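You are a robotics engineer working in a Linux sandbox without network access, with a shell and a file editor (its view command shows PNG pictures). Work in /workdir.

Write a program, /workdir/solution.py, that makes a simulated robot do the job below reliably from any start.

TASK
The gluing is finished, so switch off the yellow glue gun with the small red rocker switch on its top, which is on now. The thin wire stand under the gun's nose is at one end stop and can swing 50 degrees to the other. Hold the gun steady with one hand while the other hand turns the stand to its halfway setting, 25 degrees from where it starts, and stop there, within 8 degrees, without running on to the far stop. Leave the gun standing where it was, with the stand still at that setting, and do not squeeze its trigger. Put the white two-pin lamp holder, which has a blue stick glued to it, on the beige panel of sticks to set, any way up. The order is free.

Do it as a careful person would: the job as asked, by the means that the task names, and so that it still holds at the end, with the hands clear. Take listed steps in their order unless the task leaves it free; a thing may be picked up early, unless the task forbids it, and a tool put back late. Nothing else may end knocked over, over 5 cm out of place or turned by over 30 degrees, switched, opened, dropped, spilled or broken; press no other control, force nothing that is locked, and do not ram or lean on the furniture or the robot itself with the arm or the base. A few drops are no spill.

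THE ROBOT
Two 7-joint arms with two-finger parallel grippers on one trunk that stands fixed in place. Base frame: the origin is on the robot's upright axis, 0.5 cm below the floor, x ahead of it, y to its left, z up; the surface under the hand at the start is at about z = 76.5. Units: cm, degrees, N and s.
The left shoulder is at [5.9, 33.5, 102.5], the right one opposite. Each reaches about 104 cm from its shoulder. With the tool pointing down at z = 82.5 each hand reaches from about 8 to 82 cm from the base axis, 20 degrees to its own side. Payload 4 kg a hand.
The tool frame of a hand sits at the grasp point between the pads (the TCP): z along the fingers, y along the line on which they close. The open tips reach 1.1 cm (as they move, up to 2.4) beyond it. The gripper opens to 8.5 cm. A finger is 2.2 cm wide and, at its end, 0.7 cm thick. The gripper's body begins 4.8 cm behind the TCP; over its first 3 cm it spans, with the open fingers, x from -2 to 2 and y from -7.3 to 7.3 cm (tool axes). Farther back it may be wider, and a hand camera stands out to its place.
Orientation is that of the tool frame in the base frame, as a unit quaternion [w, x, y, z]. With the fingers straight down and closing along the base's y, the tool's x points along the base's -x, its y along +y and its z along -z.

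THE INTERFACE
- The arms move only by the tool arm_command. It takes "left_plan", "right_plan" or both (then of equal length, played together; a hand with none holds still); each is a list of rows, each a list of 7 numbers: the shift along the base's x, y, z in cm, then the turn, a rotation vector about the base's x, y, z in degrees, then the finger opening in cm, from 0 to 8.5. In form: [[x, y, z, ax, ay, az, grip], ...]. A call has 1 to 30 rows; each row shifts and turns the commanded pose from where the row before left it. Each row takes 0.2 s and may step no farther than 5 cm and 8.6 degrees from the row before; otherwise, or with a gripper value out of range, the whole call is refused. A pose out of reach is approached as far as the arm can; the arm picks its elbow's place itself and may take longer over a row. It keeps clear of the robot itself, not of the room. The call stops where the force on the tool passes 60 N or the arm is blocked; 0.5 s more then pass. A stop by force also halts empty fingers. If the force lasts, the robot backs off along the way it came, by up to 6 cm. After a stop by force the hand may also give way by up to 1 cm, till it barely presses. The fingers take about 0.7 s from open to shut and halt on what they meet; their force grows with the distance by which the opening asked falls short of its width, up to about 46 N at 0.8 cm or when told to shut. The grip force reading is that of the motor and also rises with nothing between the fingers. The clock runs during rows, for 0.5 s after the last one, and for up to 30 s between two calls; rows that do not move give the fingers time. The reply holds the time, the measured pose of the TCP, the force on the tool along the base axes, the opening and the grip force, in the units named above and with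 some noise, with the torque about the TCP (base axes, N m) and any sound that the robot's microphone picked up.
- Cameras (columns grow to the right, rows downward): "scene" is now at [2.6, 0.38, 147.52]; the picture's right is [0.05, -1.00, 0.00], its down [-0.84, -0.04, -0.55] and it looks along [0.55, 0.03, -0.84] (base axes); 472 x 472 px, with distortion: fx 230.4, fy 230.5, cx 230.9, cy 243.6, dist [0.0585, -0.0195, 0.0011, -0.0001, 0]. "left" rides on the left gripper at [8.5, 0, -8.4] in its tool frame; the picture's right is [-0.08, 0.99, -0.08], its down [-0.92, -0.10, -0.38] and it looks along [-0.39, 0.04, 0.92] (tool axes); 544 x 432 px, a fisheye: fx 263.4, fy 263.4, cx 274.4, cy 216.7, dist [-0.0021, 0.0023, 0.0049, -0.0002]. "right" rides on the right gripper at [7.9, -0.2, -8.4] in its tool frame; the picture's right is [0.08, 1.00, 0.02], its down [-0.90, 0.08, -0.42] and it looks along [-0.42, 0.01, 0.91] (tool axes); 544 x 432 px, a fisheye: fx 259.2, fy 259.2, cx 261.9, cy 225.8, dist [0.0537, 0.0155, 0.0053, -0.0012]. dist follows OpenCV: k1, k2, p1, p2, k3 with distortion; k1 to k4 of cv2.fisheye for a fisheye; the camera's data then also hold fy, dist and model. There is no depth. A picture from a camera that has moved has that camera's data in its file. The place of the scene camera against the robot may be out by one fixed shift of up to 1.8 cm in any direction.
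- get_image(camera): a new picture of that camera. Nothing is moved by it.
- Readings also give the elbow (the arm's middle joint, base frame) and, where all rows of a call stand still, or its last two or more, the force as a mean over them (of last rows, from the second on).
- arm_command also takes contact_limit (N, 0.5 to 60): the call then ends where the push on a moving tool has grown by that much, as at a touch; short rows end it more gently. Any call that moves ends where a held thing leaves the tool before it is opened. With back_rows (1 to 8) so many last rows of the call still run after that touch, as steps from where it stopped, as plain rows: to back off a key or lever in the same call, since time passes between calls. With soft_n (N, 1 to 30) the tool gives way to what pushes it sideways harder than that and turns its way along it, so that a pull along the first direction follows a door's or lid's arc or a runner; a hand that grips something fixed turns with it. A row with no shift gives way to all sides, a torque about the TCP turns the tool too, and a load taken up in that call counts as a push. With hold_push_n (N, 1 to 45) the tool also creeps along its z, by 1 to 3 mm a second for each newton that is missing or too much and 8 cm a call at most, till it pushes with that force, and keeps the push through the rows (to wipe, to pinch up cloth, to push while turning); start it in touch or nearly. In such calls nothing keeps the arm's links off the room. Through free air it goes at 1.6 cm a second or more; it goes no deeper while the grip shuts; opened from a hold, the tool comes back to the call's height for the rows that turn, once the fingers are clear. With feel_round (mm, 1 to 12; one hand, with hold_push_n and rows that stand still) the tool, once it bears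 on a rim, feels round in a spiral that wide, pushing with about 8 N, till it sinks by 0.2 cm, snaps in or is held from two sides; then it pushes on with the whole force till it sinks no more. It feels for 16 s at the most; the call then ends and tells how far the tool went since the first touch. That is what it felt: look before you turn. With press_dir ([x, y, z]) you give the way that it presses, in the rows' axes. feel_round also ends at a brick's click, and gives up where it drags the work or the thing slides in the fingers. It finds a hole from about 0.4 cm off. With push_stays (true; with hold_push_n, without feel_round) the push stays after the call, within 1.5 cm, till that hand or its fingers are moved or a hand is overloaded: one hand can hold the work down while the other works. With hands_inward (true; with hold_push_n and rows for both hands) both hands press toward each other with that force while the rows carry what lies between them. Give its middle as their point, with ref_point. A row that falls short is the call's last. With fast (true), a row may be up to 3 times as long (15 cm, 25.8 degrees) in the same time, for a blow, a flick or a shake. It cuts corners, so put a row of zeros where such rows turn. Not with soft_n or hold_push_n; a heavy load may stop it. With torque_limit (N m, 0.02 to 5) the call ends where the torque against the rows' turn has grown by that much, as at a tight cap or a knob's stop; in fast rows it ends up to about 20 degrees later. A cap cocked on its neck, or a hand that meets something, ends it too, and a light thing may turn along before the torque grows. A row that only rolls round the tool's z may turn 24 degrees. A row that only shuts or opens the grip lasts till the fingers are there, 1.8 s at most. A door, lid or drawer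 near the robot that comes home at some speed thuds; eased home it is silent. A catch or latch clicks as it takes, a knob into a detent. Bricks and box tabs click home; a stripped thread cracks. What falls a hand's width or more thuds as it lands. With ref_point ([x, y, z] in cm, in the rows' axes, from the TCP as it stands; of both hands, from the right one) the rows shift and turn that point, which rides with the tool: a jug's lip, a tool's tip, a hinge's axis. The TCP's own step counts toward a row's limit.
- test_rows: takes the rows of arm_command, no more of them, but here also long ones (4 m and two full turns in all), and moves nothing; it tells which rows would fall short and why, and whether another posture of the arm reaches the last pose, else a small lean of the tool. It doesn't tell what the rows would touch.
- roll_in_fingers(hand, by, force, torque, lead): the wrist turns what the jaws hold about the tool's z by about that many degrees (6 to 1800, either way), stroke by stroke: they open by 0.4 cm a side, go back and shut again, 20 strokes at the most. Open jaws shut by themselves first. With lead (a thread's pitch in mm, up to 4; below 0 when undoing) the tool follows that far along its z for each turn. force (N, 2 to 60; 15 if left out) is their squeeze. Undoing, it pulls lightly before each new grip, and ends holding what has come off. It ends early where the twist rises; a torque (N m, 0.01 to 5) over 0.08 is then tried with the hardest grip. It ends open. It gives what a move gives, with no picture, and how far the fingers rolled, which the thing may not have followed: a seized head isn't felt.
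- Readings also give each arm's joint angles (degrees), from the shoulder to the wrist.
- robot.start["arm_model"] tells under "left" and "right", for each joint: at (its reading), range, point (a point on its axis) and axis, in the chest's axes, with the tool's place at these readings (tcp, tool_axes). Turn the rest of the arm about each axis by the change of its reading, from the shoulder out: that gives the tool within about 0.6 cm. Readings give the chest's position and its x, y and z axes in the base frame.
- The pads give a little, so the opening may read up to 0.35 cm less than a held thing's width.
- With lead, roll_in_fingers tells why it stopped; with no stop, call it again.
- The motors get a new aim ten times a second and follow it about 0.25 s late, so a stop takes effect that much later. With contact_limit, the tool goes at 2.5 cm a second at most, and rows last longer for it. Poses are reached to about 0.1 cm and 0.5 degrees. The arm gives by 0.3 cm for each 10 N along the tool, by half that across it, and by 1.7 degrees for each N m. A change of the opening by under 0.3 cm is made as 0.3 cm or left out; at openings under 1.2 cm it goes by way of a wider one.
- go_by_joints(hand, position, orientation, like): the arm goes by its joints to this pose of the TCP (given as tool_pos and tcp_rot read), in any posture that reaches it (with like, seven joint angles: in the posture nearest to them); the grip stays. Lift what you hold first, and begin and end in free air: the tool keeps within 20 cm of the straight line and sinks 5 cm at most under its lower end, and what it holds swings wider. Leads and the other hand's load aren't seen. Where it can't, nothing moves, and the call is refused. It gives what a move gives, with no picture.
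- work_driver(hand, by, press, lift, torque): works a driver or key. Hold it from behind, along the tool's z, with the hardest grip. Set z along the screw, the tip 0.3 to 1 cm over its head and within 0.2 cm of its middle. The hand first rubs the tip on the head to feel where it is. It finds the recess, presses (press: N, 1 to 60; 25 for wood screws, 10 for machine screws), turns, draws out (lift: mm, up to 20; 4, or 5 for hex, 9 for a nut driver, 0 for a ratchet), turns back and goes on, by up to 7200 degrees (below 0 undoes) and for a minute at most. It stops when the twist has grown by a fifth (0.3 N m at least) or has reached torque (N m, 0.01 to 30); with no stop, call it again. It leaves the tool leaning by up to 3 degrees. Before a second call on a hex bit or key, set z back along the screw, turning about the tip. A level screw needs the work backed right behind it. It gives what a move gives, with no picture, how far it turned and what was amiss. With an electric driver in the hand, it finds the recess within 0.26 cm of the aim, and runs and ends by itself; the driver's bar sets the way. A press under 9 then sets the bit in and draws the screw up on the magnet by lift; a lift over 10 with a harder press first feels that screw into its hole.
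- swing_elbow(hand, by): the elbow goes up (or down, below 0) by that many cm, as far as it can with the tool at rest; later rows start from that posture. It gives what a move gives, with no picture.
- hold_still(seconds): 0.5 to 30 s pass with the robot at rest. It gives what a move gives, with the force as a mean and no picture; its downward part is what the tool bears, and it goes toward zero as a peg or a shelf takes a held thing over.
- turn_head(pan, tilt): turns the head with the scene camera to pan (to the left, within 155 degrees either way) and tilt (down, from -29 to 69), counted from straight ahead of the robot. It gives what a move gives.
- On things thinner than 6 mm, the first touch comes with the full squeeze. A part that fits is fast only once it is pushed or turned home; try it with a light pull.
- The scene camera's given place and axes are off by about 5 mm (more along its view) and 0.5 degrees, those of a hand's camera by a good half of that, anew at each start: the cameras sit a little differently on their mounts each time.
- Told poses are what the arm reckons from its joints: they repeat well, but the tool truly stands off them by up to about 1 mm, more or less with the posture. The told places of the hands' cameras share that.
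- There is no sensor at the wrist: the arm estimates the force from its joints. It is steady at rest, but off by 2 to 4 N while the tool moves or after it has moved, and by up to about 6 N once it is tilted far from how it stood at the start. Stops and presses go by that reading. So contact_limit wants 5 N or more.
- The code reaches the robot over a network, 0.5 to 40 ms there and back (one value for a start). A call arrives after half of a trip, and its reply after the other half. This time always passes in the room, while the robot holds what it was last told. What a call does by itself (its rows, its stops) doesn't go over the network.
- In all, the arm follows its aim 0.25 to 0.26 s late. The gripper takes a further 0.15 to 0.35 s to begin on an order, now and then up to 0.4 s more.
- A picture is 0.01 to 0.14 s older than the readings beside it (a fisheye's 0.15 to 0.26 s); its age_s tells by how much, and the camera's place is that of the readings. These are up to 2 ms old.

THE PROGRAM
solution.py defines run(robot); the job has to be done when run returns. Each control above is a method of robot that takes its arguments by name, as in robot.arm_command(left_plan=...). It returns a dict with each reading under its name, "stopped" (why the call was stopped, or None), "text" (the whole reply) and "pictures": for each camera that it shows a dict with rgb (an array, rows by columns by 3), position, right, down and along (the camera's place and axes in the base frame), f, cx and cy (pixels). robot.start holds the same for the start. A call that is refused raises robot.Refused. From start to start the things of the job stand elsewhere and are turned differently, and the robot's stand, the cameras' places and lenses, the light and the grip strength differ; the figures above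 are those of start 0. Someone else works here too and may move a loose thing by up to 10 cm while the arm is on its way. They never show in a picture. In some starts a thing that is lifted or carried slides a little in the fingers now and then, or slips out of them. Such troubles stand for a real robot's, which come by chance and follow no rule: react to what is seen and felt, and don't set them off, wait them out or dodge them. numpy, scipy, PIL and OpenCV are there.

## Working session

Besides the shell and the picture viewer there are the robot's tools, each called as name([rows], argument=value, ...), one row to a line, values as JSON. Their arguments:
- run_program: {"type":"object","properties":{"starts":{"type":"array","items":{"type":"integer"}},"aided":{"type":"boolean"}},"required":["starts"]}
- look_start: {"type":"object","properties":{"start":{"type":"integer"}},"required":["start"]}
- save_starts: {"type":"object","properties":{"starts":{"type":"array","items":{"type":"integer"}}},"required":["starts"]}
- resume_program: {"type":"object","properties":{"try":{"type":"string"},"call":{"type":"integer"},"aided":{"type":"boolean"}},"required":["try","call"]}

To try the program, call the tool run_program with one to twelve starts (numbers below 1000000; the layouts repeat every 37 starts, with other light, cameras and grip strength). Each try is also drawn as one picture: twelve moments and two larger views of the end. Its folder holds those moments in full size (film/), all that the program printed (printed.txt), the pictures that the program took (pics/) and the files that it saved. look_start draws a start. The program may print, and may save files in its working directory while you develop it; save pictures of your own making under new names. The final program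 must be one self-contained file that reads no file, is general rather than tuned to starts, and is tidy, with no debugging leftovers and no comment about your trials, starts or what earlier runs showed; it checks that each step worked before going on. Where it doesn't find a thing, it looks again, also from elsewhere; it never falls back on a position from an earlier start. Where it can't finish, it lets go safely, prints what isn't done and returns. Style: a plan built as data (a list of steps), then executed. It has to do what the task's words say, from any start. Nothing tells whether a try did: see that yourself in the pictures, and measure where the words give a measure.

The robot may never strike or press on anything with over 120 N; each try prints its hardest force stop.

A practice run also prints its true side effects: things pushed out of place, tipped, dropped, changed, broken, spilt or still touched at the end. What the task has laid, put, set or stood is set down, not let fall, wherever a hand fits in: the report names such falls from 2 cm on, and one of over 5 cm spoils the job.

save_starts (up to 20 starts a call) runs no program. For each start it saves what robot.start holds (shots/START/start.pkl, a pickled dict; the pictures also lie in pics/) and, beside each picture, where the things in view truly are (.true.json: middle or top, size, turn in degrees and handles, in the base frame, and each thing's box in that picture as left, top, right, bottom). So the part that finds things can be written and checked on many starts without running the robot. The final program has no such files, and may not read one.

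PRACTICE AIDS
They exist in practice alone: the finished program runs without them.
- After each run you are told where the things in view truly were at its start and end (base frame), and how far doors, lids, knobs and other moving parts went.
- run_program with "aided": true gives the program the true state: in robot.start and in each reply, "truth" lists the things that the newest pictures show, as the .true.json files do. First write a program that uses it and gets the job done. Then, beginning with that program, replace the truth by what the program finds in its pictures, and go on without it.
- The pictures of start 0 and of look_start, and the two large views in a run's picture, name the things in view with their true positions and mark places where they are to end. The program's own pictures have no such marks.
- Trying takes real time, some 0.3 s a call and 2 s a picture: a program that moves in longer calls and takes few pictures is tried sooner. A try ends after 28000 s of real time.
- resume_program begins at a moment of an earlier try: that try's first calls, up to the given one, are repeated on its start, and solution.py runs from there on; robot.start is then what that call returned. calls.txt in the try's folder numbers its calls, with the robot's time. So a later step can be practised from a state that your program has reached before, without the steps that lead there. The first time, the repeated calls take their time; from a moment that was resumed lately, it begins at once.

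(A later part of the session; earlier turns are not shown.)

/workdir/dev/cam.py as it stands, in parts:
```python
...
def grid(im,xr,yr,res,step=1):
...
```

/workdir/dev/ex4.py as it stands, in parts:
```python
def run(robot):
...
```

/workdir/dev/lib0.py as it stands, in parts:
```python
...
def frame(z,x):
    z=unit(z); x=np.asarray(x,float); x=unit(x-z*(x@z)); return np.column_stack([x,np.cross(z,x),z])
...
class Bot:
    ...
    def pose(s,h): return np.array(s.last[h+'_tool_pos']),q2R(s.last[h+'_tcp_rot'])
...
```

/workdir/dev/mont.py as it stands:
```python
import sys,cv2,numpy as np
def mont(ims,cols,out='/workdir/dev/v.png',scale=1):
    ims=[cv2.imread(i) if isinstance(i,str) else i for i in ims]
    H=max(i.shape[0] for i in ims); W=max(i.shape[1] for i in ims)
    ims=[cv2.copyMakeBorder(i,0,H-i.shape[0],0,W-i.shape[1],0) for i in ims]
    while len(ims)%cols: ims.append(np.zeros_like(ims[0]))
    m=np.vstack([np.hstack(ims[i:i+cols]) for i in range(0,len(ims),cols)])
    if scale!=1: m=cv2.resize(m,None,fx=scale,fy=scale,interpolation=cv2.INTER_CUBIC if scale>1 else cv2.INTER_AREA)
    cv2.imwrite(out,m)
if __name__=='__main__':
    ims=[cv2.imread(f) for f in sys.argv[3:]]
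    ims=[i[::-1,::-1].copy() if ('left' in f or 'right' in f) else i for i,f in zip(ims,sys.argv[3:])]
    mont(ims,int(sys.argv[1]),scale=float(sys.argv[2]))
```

```bash
cd /workdir/dev; mkdir -p src; cat > src/10_geometry.py <<'E'
"""Switch off a glue gun, set its wire stand halfway, and put a lamp holder on a panel of sticks.

The right hand holds the gun by its handle while the left presses the rocker and turns the stand.
Everything is found with the hand cameras. Units: cm, degrees, N.
"""
from dataclasses import dataclass
from functools import cached_property
from itertools import product
from typing import Callable

import cv2
import numpy as np
from scipy import ndimage
from scipy.optimize import least_squares
from scipy.spatial import ConvexHull
from scipy.spatial.transform import Rotation


class Trouble(Exception):
    """A step cannot go on as it is."""


# ---------------------------------------------------------------------------------------- geometry

X, Y, Z = np.eye(3)


def unit(vector):
    vector = np.asarray(vector, float)
    return vector / np.linalg.norm(vector, axis=-1, keepdims=True)


def length(vector):
    return np.linalg.norm(vector, axis=-1)


def turn(degrees):
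    """The rotation matrix of a rotation vector in degrees."""
    return Rotation.from_rotvec(np.radians(degrees)).as_matrix()


def turn_between(start, end):
    """The rotation vector, in degrees, that leads from one set of axes to another."""
    return np.degrees(Rotation.from_matrix(end @ start.T).as_rotvec())


def axes_along(z, x_hint):
    z = unit(z)
    x = unit(x_hint - z * np.dot(x_hint, z))
    return np.column_stack([x, np.cross(z, x), z])


def slanted(heading, tilt):
    """The downward direction, tilted toward a heading."""
    return turn(Z * heading) @ turn(-Y * tilt) @ -Z


def lattice(*ranges):
    return np.stack(np.meshgrid(*ranges, indexing="ij"), -1)


class Pose:
    def __init__(self, place=(0, 0, 0), axes=np.eye(3)):
        self.place = np.array(place, float)
        self.axes = np.array(axes, float)

    def __call__(self, points):
        return np.asarray(points, float) @ self.axes.T + self.place

    def __matmul__(self, other):
        return Pose(self(other.place), self.axes @ other.axes)

    def inverse(self):
        return Pose(-self.place @ self.axes, self.axes.T)

    def shifted(self, shift):
        return Pose(self.place + shift, self.axes)

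    def turned(self, degrees, about):
        return Pose(about + turn(degrees) @ (self.place - about), turn(degrees) @ self.axes)

    def toward(self, other, share):
        return Pose(self.place + share * (other.place - self.place),
                    turn(share * turn_between(self.axes, other.axes)) @ self.axes)

    def gap(self, other):
        """Distance and angle to another pose."""
        return length(other.place - self.place), length(turn_between(self.axes, other.axes))

    def carry(self, balls):
        """Balls (rows of x, y, z, radius) moved from this frame to the outer one."""
        balls = np.asarray(balls, float)
        return np.column_stack([self(balls[:, :3]), balls[:, 3]])


E
cat > src/30_pictures.py <<'E'
# ---------------------------------------------------------------------------------------- pictures

def ramp(value, low, high):
    return np.clip((value - low) / (high - low), 0, 1)


def disc(radius):
    return cv2.getStructuringElement(cv2.MORPH_ELLIPSE, (2 * radius + 1,) * 2)


def sample(layer, pixels, outside=0.0):
    return ndimage.map_coordinates(layer, [pixels[..., 1], pixels[..., 0]], order=1, cval=outside)


class View:
    """A picture of a hand's fisheye camera, with the tool's pose and the opening at that time."""

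    def __init__(self, picture, tool, opening):
        self.rgb = np.asarray(picture["rgb"], np.float32)
        self.told_place = np.array(picture["position"], float)
        self.place = self.told_place
        self.axes = np.column_stack([picture[name] for name in ("right", "down", "along")])
        self.focus = np.array([picture["f"], picture["fy"]])
        self.middle = np.array([picture["cx"], picture["cy"]])
        self.lens = np.r_[np.asarray(picture["dist"])[::-1], 1]
        self.tool = tool
        self.opening = opening

    def correct(self, offset):
        """Take in how far the camera truly sits from its told place, in the tool's axes."""
        self.place = self.told_place + self.tool.axes @ offset
        return self

    def project(self, points):
        local = (np.asarray(points) - self.place) @ self.axes
        aside = np.maximum(length(local[..., :2]), 1e-9)
        angle = np.minimum(np.arctan2(aside, local[..., 2]), 1.5)
        spread = angle * np.polyval(self.lens, angle ** 2) / aside
        return local[..., :2] * spread[..., None] * self.focus + self.middle

    def rays(self, pixels):
        flat = (np.asarray(pixels, float) - self.middle) / self.focus
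        angle = bent = np.maximum(length(flat), 1e-9)[..., None]
        for _ in range(10):
            angle = bent / np.polyval(self.lens, angle ** 2)
        return np.concatenate([flat / bent * np.sin(angle), np.cos(angle)], -1) @ self.axes.T

    def on_level(self, pixels, height):
        rays = self.rays(pixels)
        return self.place + rays * ((height - self.place[2]) / rays[..., 2:])

    @cached_property
    def colour(self):
        """The picture scaled so that the bare table is (1, 1, 1)."""
        smooth = cv2.GaussianBlur(self.rgb, (0, 0), 0.7)
        pixels = smooth[::4, ::4].reshape(-1, 3)
        pale = pixels[pixels.min(1) > 0.7 * pixels.max(1)]
        low, high = np.percentile(pale.sum(1), [55, 90])
        return smooth / np.median(pale[(pale.sum(1) >= low) & (pale.sum(1) <= high)], axis=0)

    @cached_property
    def brightness(self):
        return self.colour.mean(2)


def camera_offset(views):
    """Where the camera truly sits against its told place, from the outline of the open pads."""
    view = views[0]
    points, along, outward = [], [], []
    for side, (start, end, out, count) in product((-1, 1), PAD_OUTLINE):
        mirror = np.array([1, side, 1])
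        points += list((np.linspace(start, end, count) + Y * view.opening / 2) * mirror)
        along += [np.subtract(end, start) * mirror] * count
        outward += [out * mirror] * count
    points = np.array(points)

    def pixels(offset):
        return view.project(view.tool(points - offset) + view.place - view.told_place)

    normals = unit((pixels(-0.01 * np.array(along)) - pixels(0))[:, ::-1] * [-1, 1])
    normals *= np.sign(np.sum((pixels(-0.01 * np.array(outward)) - pixels(0)) * normals, 1))[:, None]
    grey = np.median([each.brightness for each in views], axis=0) + 0.03
    offsets = lattice(*[np.arange(-1.1, 1.11, 0.1)] * 3).reshape(-1, 1, 3)
    tried = pixels(offsets)
    contrast = sample(grey, tried + 2 * normals, 1) / sample(grey, tried - 2 * normals, 1)
    best = np.clip(np.log(contrast), 0, 1).mean(1).argmax()
    across = np.linspace(-3.95, 3.95, 80)
    profiles = sample(grey, tried[best][:, None] + across[:, None] * normals[:, None], 1)
    dark, light = profiles[:, :8].mean(1, keepdims=True), profiles[:, -8:].mean(1, keepdims=True)
    sharp = (light > 1.6 * dark)[:, 0]
    if sharp.mean() < 0.5:
        raise Trouble("the fingers do not stand out in the pictures")
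    edges = tried[best] + normals * (4 - 8 * ramp(profiles, dark, light + 1e-6).mean(1, keepdims=True))

    def misfit(offset):
        return np.r_[np.sum((pixels(offset) - edges) * normals, 1)[sharp] / 0.4, offset / 0.25]

    return least_squares(misfit, offsets[best, 0], loss="soft_l1").x


E
cat > src/20_shapes.py <<'E'
PAD_OUTLINE = [((-1.11, 0, -2.4), (-1.11, 0, -0.6), -X, 10),
               ((-0.6, 0, 1.09), (0.6, 0, 1.09), Z, 10),
               ((0.95, 0.12, 0.93), (0.95, 0.55, 0.93), X + Z, 8),
               ((1.1, 0.635, 0.1), (1.1, 0.635, 0.6), Y, 5)]
E
cat > h.py <<'E'
"""dev harness: loads src/*.py into this namespace, plus saved runs"""
import glob,pickle,sys,time
for _f in sorted(glob.glob('/workdir/dev/src/*.py')): exec(compile(open(_f).read(),_f,'exec'))
from mont import mont
np.set_printoptions(precision=2,suppress=True,linewidth=170)
def tr(v,name):
    return next((t for t in v.truth if t['name']==name),None)
def tr_any(V,name):
    return next((t for v in V for t in v.truth if t['name']==name),None)
def load(run):
    S=pickle.load(open(f'/workdir/runs/{run}/shots.pkl','rb')); V=[]
    for r in S:
        if not r.get('pose'): continue
        (h,pic),=r['pictures'].items(); v=View(pic,Pose(*r['pose']),r.get('w',0)); v.hand=h; v.truth=r['truth']; V.append(v)
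    for h in('left','right'):
        W=[v for v in V if v.hand==h and v.opening>8.4][:4]
        if W: o=camera_offset(W)
        else: o=np.load('/workdir/dev/camcorr.npy')[2*int(run.split('start')[1])+(h=='right')]
        for v in V:
            if v.hand==h: v.correct(o); v.off=o
    return V
def true_gun(v):
    V=v if isinstance(v,list) else [v]
    g=tr_any(V,'glue gun'); st=tr_any(V,'wire stand'); sw=tr_any(V,'glue gun switch')
    y=-unit(st['axis']); x=unit(np.cross(y,Z)); G=np.column_stack([x,y,np.cross(x,y)])@turn(Y*(30-g['tilt']))
    O=[np.array(st['pivot']),g['centre']-G@[6.45,0,-.2]]+([sw['pivot']-G@[5.7,0,8.17]] if sw else [])
    return Pose(np.mean(O,0),G)
RUNS=[r.split('/')[-1] for r in sorted(glob.glob('/workdir/runs/00[79]_*'))]
def bgr(v): return np.clip(v.colour[:,:,::-1]*200,0,255).astype(np.uint8).copy()
E
python3 - <<'E'
from h import *
C=np.load('camcorr.npy'); ims=[]
for r in RUNS:
    V=load(r); s=int(r.split('start')[1])
    print(r,V[1].off,C[2*s],V[0].off,C[2*s+1])
    if s==21: ims=[bgr(v) for v in V[:9]]
mont(ims,3,scale=.9)
E
```

```text
007_start2 [ 0.21  0.13 -0.52] [ 0.22  0.06 -0.52] [-0.05  0.12 -0.17] [-0.09  0.11 -0.17]
007_start5 [-0.11  0.11 -0.04] [-0.11  0.1  -0.05] [ 0.25  0.08 -0.51] [ 0.24  0.11 -0.5 ]
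009_start13 [ 0.35  0.19 -0.1 ] [ 0.32  0.15 -0.15] [ 0.23 -0.23 -0.1 ] [ 0.22 -0.21 -0.12]
009_start16 [-0.22 -0.07  0.27] [-0.18 -0.08  0.26] [-0.06  0.21 -0.13] [-0.05  0.23 -0.16]
009_start18 [-0.16  0.25 -0.05] [-0.11  0.26 -0.05] [ 0.01  0.15 -0.06] [ 0.03  0.12 -0.04]
009_start21 [0.13 0.38 0.26] [0.14 0.31 0.23] [ 0.1   0.43 -0.22] [ 0.11  0.4  -0.27]
009_start26 [-0.23  0.08 -0.24] [-0.2   0.08 -0.24] [ 0.44 -0.11 -0.48] [ 0.41 -0.11 -0.52]
009_start3 [-0.2   0.03  0.34] [-0.2  -0.    0.31] [-0.16 -0.09  0.19] [-0.13 -0.09  0.15]
009_start35 [-0.18  0.24  0.18] [-0.13  0.24  0.19] [ 0.37 -0.03  0.25] [ 0.35 -0.03  0.27]
009_start36 [-0.14 -0.15  0.59] [-0.11 -0.18  0.51] [-0.14  0.28  0.03] [-0.16  0.24  0.03]
009_start6 [-0.13  0.    0.17] [-0.1   0.07  0.12] [0.13 0.19 0.07] [0.14 0.2  0.1 ]
009_start7 [-0.22  0.06 -0.46] [-0.19  0.06 -0.47] [ 0.28 -0.02 -0.69] [ 0.31 -0.05 -0.69]
```

View /workdir/dev/v.png

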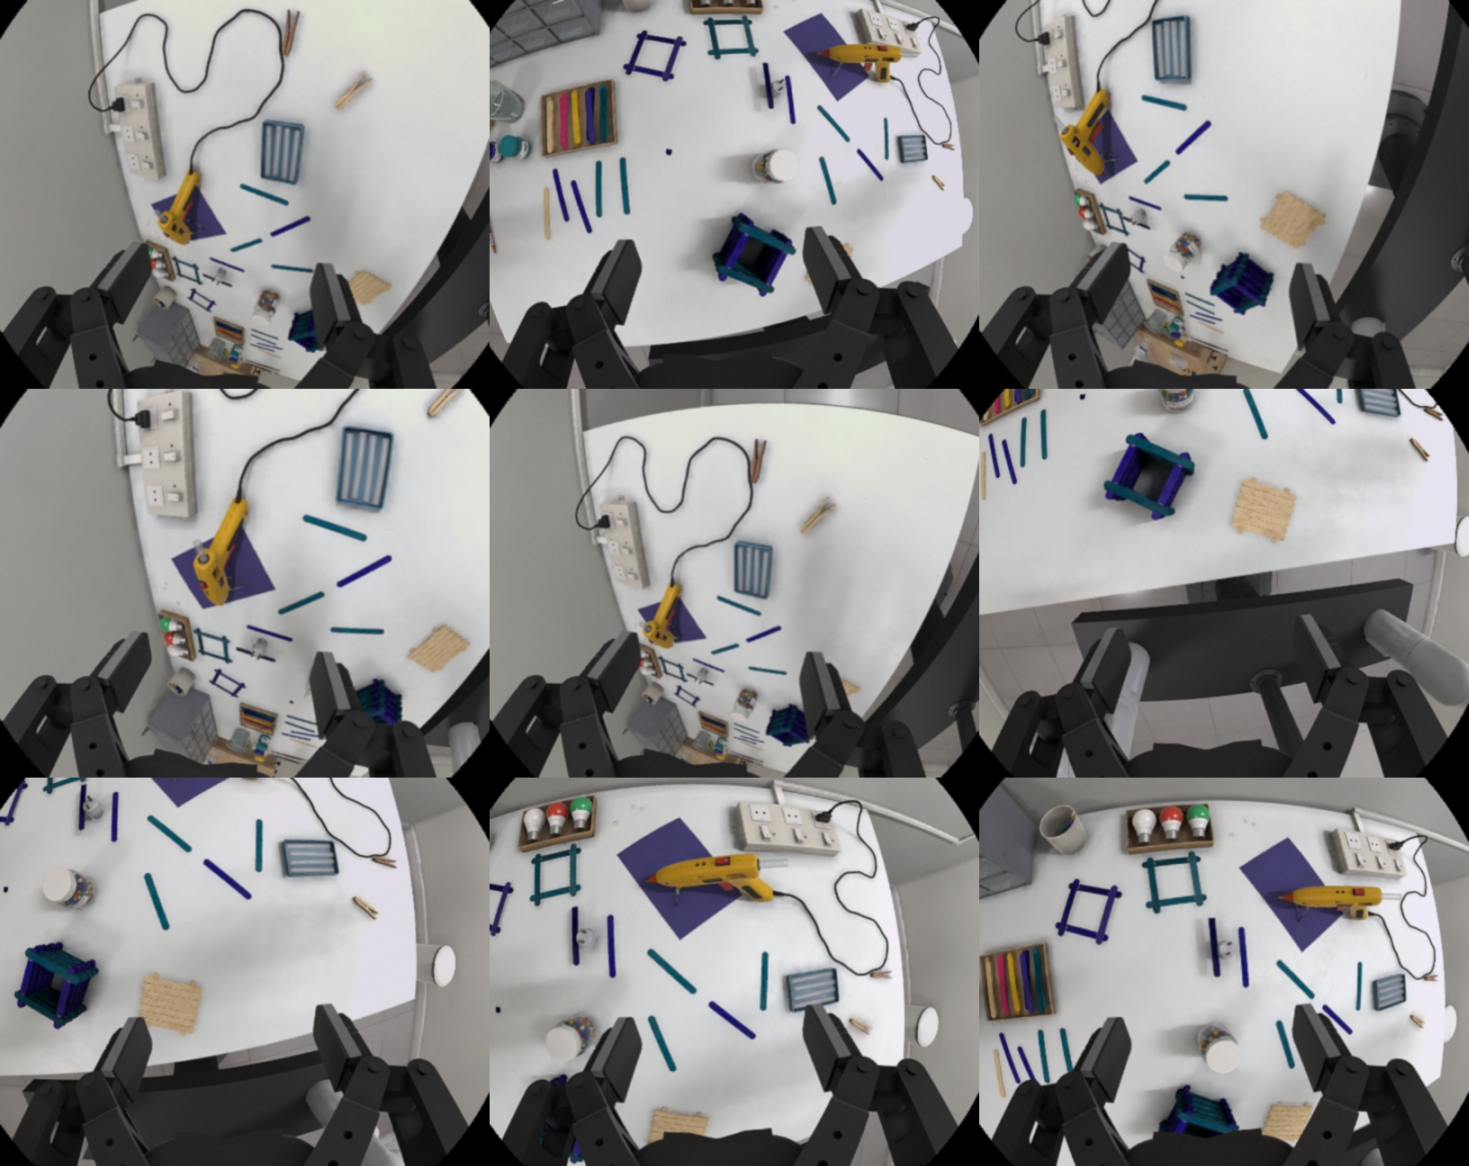

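```bash
cd /workdir/dev; cat >> h.py <<'E'
def true_holder(V):
    l=tr_any(V,'lamp holder'); p=np.array(l['centre'])-turn(Z*(l['yaw']-180))@[0,.5,0]; p[2]=l['centre'][2]-2.75
    return Pose(p,turn(Z*(l['yaw']-166.2)))
def ortho(v,pose,xr,yr,res,layer=None):
    g=lattice(np.arange(yr[1],yr[0],-1/res),np.arange(xr[0],xr[1],1/res),[0])[:,:,0][...,[1,0,2]]
    uv=v.project(pose(g)).astype(np.float32)
    return cv2.remap(bgr(v) if layer is None else layer,uv[...,0],uv[...,1],cv2.INTER_CUBIC)
E
python3 - <<'E'
from h import *
import collections
from cam import grid
D=collections.defaultdict(list); ims=[]
for r in RUNS:
    V=load(r); G=true_gun(V[:15]); H=true_holder(V)
    def col(v,p):
        uv=v.project(np.array([p],float)); return [sample(v.colour[...,k],uv)[0] for k in range(3)]
    for i in(7,9,10,11):
        D['gun top'].append(col(V[i],G([0,-.5,4.5]))); D['gun side'].append(col(V[i],G([9,-1.4,3.5]))); D['rocker'].append(col(V[i],G([5.4,0,8.3]))); D['card'].append(col(V[i],G([-2,-5,-4])))
    for i in(2,5): D['panel'].append(col(V[i],tr_any(V,'stick panel')['centre']))
    for i in(8,9,12,13):
        D['stick'].append(col(V[i],H([4,2.1,2.9])))
        D['body'].append(col(V[i],H([0,-1,3.7])))
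    if r in('009_start21','009_start3'):
        for i in (13,8,9): ims.append(grid(ortho(V[i],H.shifted(Z*2.9),(-6,7),(-3,5),30)[:,:,::-1],(-6,7),(-3,5),30))
        ims.append(grid(ortho(V[13],H@Pose(axes=turn(-Z*13.8)@turn(X*90)),(-6,7),(-1,7),30)[:,:,::-1],(-6,7),(-1,7),30))
for k,c in D.items():
    c=np.array(c); print(k,'R',np.percentile(c[:,0],[3,50,97]),'G/R',np.percentile(c[:,1]/c[:,0],[3,50,97]),'B/R',np.percentile(c[:,2]/c[:,0],[3,50,97]))
V=load('006_start2'); H=true_holder(V[:5]); V=[v for v in V if v.hand=='left']
for i in (22,23):
    print(H.inverse()(V[i].place))
    ims.append(grid(ortho(V[i],H@Pose(axes=turn(-Z*13.8)@turn(X*90)),(-6,7),(-1,7),30)[:,:,::-1],(-6,7),(-1,7),30))
    ims.append(grid(ortho(V[i],H.shifted(Z*5.4),(-6,7),(-3,5),30)[:,:,::-1],(-6,7),(-3,5),30))
mont(ims,4)
E
```

```text
gun top R [0.77 0.88 0.98] G/R [0.72 0.75 0.8 ] B/R [0.1  0.17 0.23]
gun side R [0.27 0.74 0.91] G/R [0.75 0.86 0.93] B/R [0.49 0.71 1.1 ]
rocker R [0.51 0.76 0.88] G/R [0.24 0.29 0.46] B/R [0.19 0.25 0.33]
card R [0.27 0.34 0.42] G/R [0.89 0.93 1.  ] B/R [1.03 1.58 1.68]
panel R [0.81 1.01 1.24] G/R [0.84 0.86 0.88] B/R [0.6  0.66 0.69]
stick R [0.03 0.06 0.32] G/R [0.51 0.84 1.07] B/R [1.01 5.04 8.56]
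body R [0.68 0.86 1.01] G/R [1.   1.01 1.02] B/R [1.02 1.03 1.11]
[-1.22 -8.58 22.49]
[-1.19 -8.65 12.53]
```

View /workdir/dev/v.png

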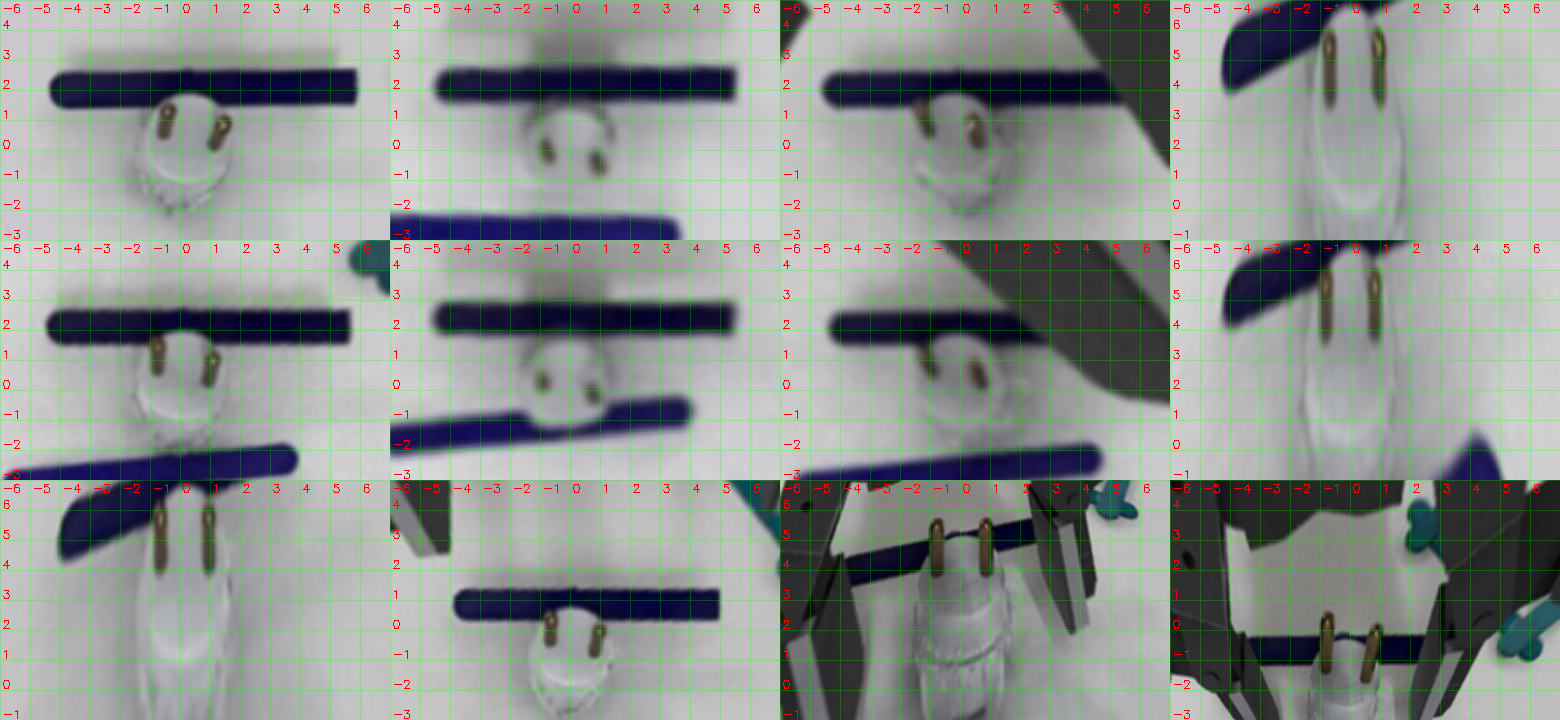

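```bash
cd /workdir/dev; python3 - <<'E'
s=open('src/30_pictures.py').read()
s=s.replace('''        pale = pixels[pixels.min(1) > 0.7 * pixels.max(1)]
        low, high = np.percentile(pale.sum(1), [55, 90])
        return smooth / np.median(pale[(pale.sum(1) >= low) & (pale.sum(1) <= high)], axis=0)
''','''        pale = pixels[(pixels.min(1) > 0.7 * pixels.max(1)) & (pixels.max(1) < 248)]
        low, high = np.percentile(pale.sum(1), [55, 90])
        colour = smooth / np.median(pale[(pale.sum(1) >= low) & (pale.sum(1) <= high)], axis=0)
        glare = smooth.min(2) > 240
        colour[glare] = colour[glare].mean(1, keepdims=True)
        return colour
''')
s=s.replace('''        return self.colour.mean(2)

''','''        return self.colour.mean(2)

    def ratio(self, upper, lower):
        return (self.colour[..., "rgb".index(upper)] + 0.02) / (self.colour[..., "rgb".index(lower)] + 0.02)

    @cached_property
    def yellow(self):
        return np.minimum(ramp(self.ratio("b", "g"), 0.8, 0.44), ramp(self.ratio("g", "r"), 0.38, 0.66))

    @cached_property
    def red(self):
        return np.minimum(ramp(self.ratio("g", "r"), 0.7, 0.42), ramp(self.ratio("b", "r"), 0.85, 0.55))

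    @cached_property
    def blue(self):
        return np.minimum(ramp(self.ratio("b", "g"), 1.2, 1.5), ramp(self.colour[..., 1], 0.6, 0.1))

    @cached_property
    def brown(self):
        """Brass and bare wood."""
        return np.minimum(ramp(self.ratio("b", "r"), 0.94, 0.76), ramp(self.ratio("g", "r"), 0.6, 0.75))

    @cached_property
    def own_hand(self):
        """Where the camera's own gripper hides the table."""
        mask = np.zeros(self.rgb.shape[:2], np.uint8)
        balls = self.tool.carry(gripper_balls(self.opening))
        for pixel, ball in zip(self.project(balls[:, :3]), balls):
            radius = self.focus[0] * np.arcsin(min(1, 1.15 * ball[3] / length(ball[:3] - self.place)))
            cv2.circle(mask, tuple(int(value) for value in pixel), int(radius) + 3, 1, -1)
        return mask

    @cached_property
    def usable(self):
        black = cv2.morphologyEx((self.rgb.max(2) < 12).astype(np.uint8), cv2.MORPH_OPEN, disc(4))
        return 1 - (self.own_hand | cv2.dilate(black, disc(8))).astype(np.float32)

    def outline(self, layer):
        """The places, between pixels, where a layer crosses one half."""
        found = []
        for step in ((1, 0), (0, 1)):
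            here, beyond = layer[:-1, :-1], layer[step[1]:, step[0]:][:len(layer) - 1, :layer.shape[1] - 1]
            crossing = (here > 0.5) != (beyond > 0.5)
            share = (0.5 - here[crossing]) / (beyond[crossing] - here[crossing])
            found.append(np.argwhere(crossing)[:, ::-1] + np.outer(share, step))
        return np.vstack(found)

''')
open('src/30_pictures.py','w').write(s)
E
cat > src/20_shapes.py <<'E'
# ------------------------------------------------------------------------------------------ shapes
# A ball is (x, y, z, radius). A part is the convex hull of some balls.

def string_of_balls(start, end, count):
    return np.linspace(start, end, count)


def mirrored(balls, axis=1):
    balls = np.array(balls, float)
    return np.vstack([balls, balls * np.where(np.arange(4) == axis, -1, 1)])


def miss_distance(parts, eye, rays):
    """By how far each ray from the eye misses the nearest part; below zero where it passes through."""
    first = unit(np.cross(rays, [0.8, 0.59, 0.1]))
    second = np.cross(rays, first)
    angles = np.linspace(0, 2 * np.pi, 24, endpoint=False)
    misses = []
    for balls in parts:
        flat = np.stack([first @ (eye - balls[:, :3]).T, second @ (eye - balls[:, :3]).T], 1)
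        tried = np.tile(angles, (len(rays), 1))
        for span in (0.2, 0.05, 0.012, 0):
            clear = (np.stack([np.cos(tried), np.sin(tried)], -1) @ flat - balls[:, 3]).min(2)
            tried = np.take_along_axis(tried, clear.argmax(1)[:, None], 1) + np.linspace(-span, span, 7)
        misses.append(clear.max(1))
    return np.min(misses, axis=0)


# The gripper, in the tool's frame. The pads' outline: start, end, outward direction, number of points.
PAD_OUTLINE = [((-1.11, 0, -2.4), (-1.11, 0, -0.6), -X, 10),
               ((-0.6, 0, 1.09), (0.6, 0, 1.09), Z, 10),
               ((0.95, 0.12, 0.93), (0.95, 0.55, 0.93), X + Z, 8),
               ((1.1, 0.635, 0.1), (1.1, 0.635, 0.6), Y, 5)]
PAD_THICKNESS = 0.635
FULLY_OPEN = 8.5


def tip_reach(opening):
    """How far the fingertips reach beyond the TCP."""
    return np.sqrt(5.75 ** 2 - (opening / 2 - 0.55) ** 2) - 3.3


def gripper_balls(opening):
    side, tip = opening / 2, tip_reach(opening)
    swing = np.radians(46) * (1 - opening / FULLY_OPEN)
    knuckle = (0.3, 3.06 + 3.15 * np.cos(swing) + 0.41 * np.sin(swing),
               -8.35 + 3.15 * np.sin(swing) - 0.41 * np.cos(swing), 0.8)
    pad = string_of_balls((0.7, side + 0.32, tip - 0.4, 0.45), (0.6, side + 0.45, tip - 3.4, 0.65), 5)
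    back = string_of_balls((0, side + 0.6, tip - 1.2, 0.55), (0.3, side + 2.55, tip - 5.1, 0.75), 5)
    outer_link = string_of_balls(back[-1], knuckle, 5)
    inner_link = string_of_balls((1.1, side + 0.77, tip - 4.45, 0.85), (1.1, 1.32, -7.75, 0.9), 5)
    palm = [(1.3, 2, -8.8, 2.3)]
    return mirrored(mirrored(np.vstack([pad, back, outer_link, inner_link, palm]), 0))


E
cat > fitgun.py <<'E'
from h import *
barrel=np.array([(-2.3,0.1,0.7,1.0),(-0.9,.1,2.4,1.3),(-0.2,.1,1.2,1.4),(1.5,.1,4.0,1.5),(2.5,.2,2.4,1.4),(5,.2,6,1.4),(9.6,.5,8.8,1.0),(10.6,.5,6.9,1.0)])
handle=np.array([(8,.4,4.0,1.0),(9.8,.4,5.4,1.0),(14.8,.5,-3.1,.9),(17,.5,-2.1,.9)])
rng=np.random.default_rng(0); D=[]
for r in RUNS+['006_start2']:
    V=load(r); V=V[:15] if r!='006_start2' else V[:7]; G=true_gun(V).inverse()
    for v in V:
        eye=G(v.place); d=length(eye-[6,0,3])
        if d>42: continue
        px=v.outline(v.yellow); px=px[sample(v.usable,px)>.99]
        if len(px)<50: continue
        rays=v.rays(px)@G.axes.T
        m=miss_distance([mirrored(barrel),mirrored(handle)],eye,rays); rays=rays[abs(m)<.6]
        if len(rays)<50: continue
        D.append((eye,rays[rng.permutation(len(rays))[:(200 if r=='006_start2' else 70)]]))
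print(len(D))
x0=np.r_[barrel.ravel(),handle.ravel()]
def parts(x): return [mirrored(x[:32].reshape(-1,4)),mirrored(x[32:].reshape(-1,4))]
sh=np.zeros((len(D),3)); x=x0.copy()
for it in range(3):
    f=lambda x:np.concatenate([miss_distance(parts(x),e+s,r) for (e,r),s in zip(D,sh)]+[(x-x0)*.1])
    x=least_squares(f,x,loss='cauchy',f_scale=.1,max_nfev=6,diff_step=None,jac=lambda x:np.stack([(f(x+e*.02)-f0)/.02 for f0 in [f(x)] for e in np.eye(len(x))],1)).x
    for i,(e,r) in enumerate(D):
        g=lambda s:np.r_[miss_distance(parts(x),e+s,r),s*.3]
        sh[i]=least_squares(g,sh[i],jac=lambda s:np.stack([(g(s+e*.02)-g(s))/.02 for e in np.eye(3)],1),loss='cauchy',f_scale=.08,max_nfev=8).x
    print(it,np.percentile(abs(f(x)),[50,80,95]),sh.mean(0),sh.std(0))
print(x.reshape(-1,4).round(2).tolist())
E
time python3 fitgun.py
```

```text
91
0 [0.05 0.14 0.3 ] [ 0.06 -0.04  0.05] [0.21 0.23 0.38]
1 [0.04 0.1  0.28] [ 0.08 -0.01 -0.  ] [0.19 0.29 0.44]
2 [0.03 0.09 0.28] [ 0.09  0.01 -0.04] [0.19 0.33 0.47]
[[-2.76, 0.12, 0.97, 1.0], [-1.36, 0.2, 2.29, 1.21], [-0.02, 0.55, 0.69, 0.88], [1.57, 0.18, 4.23, 1.34], [2.99, 0.16, 2.43, 1.21], [5.17, -0.05, 6.31, 1.26], [9.8, 0.6, 8.96, 0.76], [10.7, 0.69, 7.14, 0.69], [6.34, 0.14, 6.49, 1.09], [9.5, 0.76, 5.3, 0.53], [15.23, 0.06, -3.4, 0.84], [16.48, 0.09, -1.97, 1.28]]
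real	1m0.392s
user	1m0.698s
sys	0m0.638s
```

```bash
cd /workdir && ls && ls dev dev/src runs
```

```text
dev
pics
runs
shots
solution.py
start0
dev:
cam.py
camcorr.npy
ex1.py
ex2.py
ex3.py
ex4.py
ex5.py
fing.py
fitgun.py
geo.py
h.py
lib0.py
mont.py
src
tab.py
v.png
v2.png

dev/src:
10_geometry.py
20_shapes.py
30_pictures.py

runs:
002_start1
004_start5
005_start2
006_start2
007_start2
007_start5
008_start2
009_start13
009_start16
009_start18
009_start21
009_start26
009_start3
009_start35
009_start36
009_start6
009_start7
```

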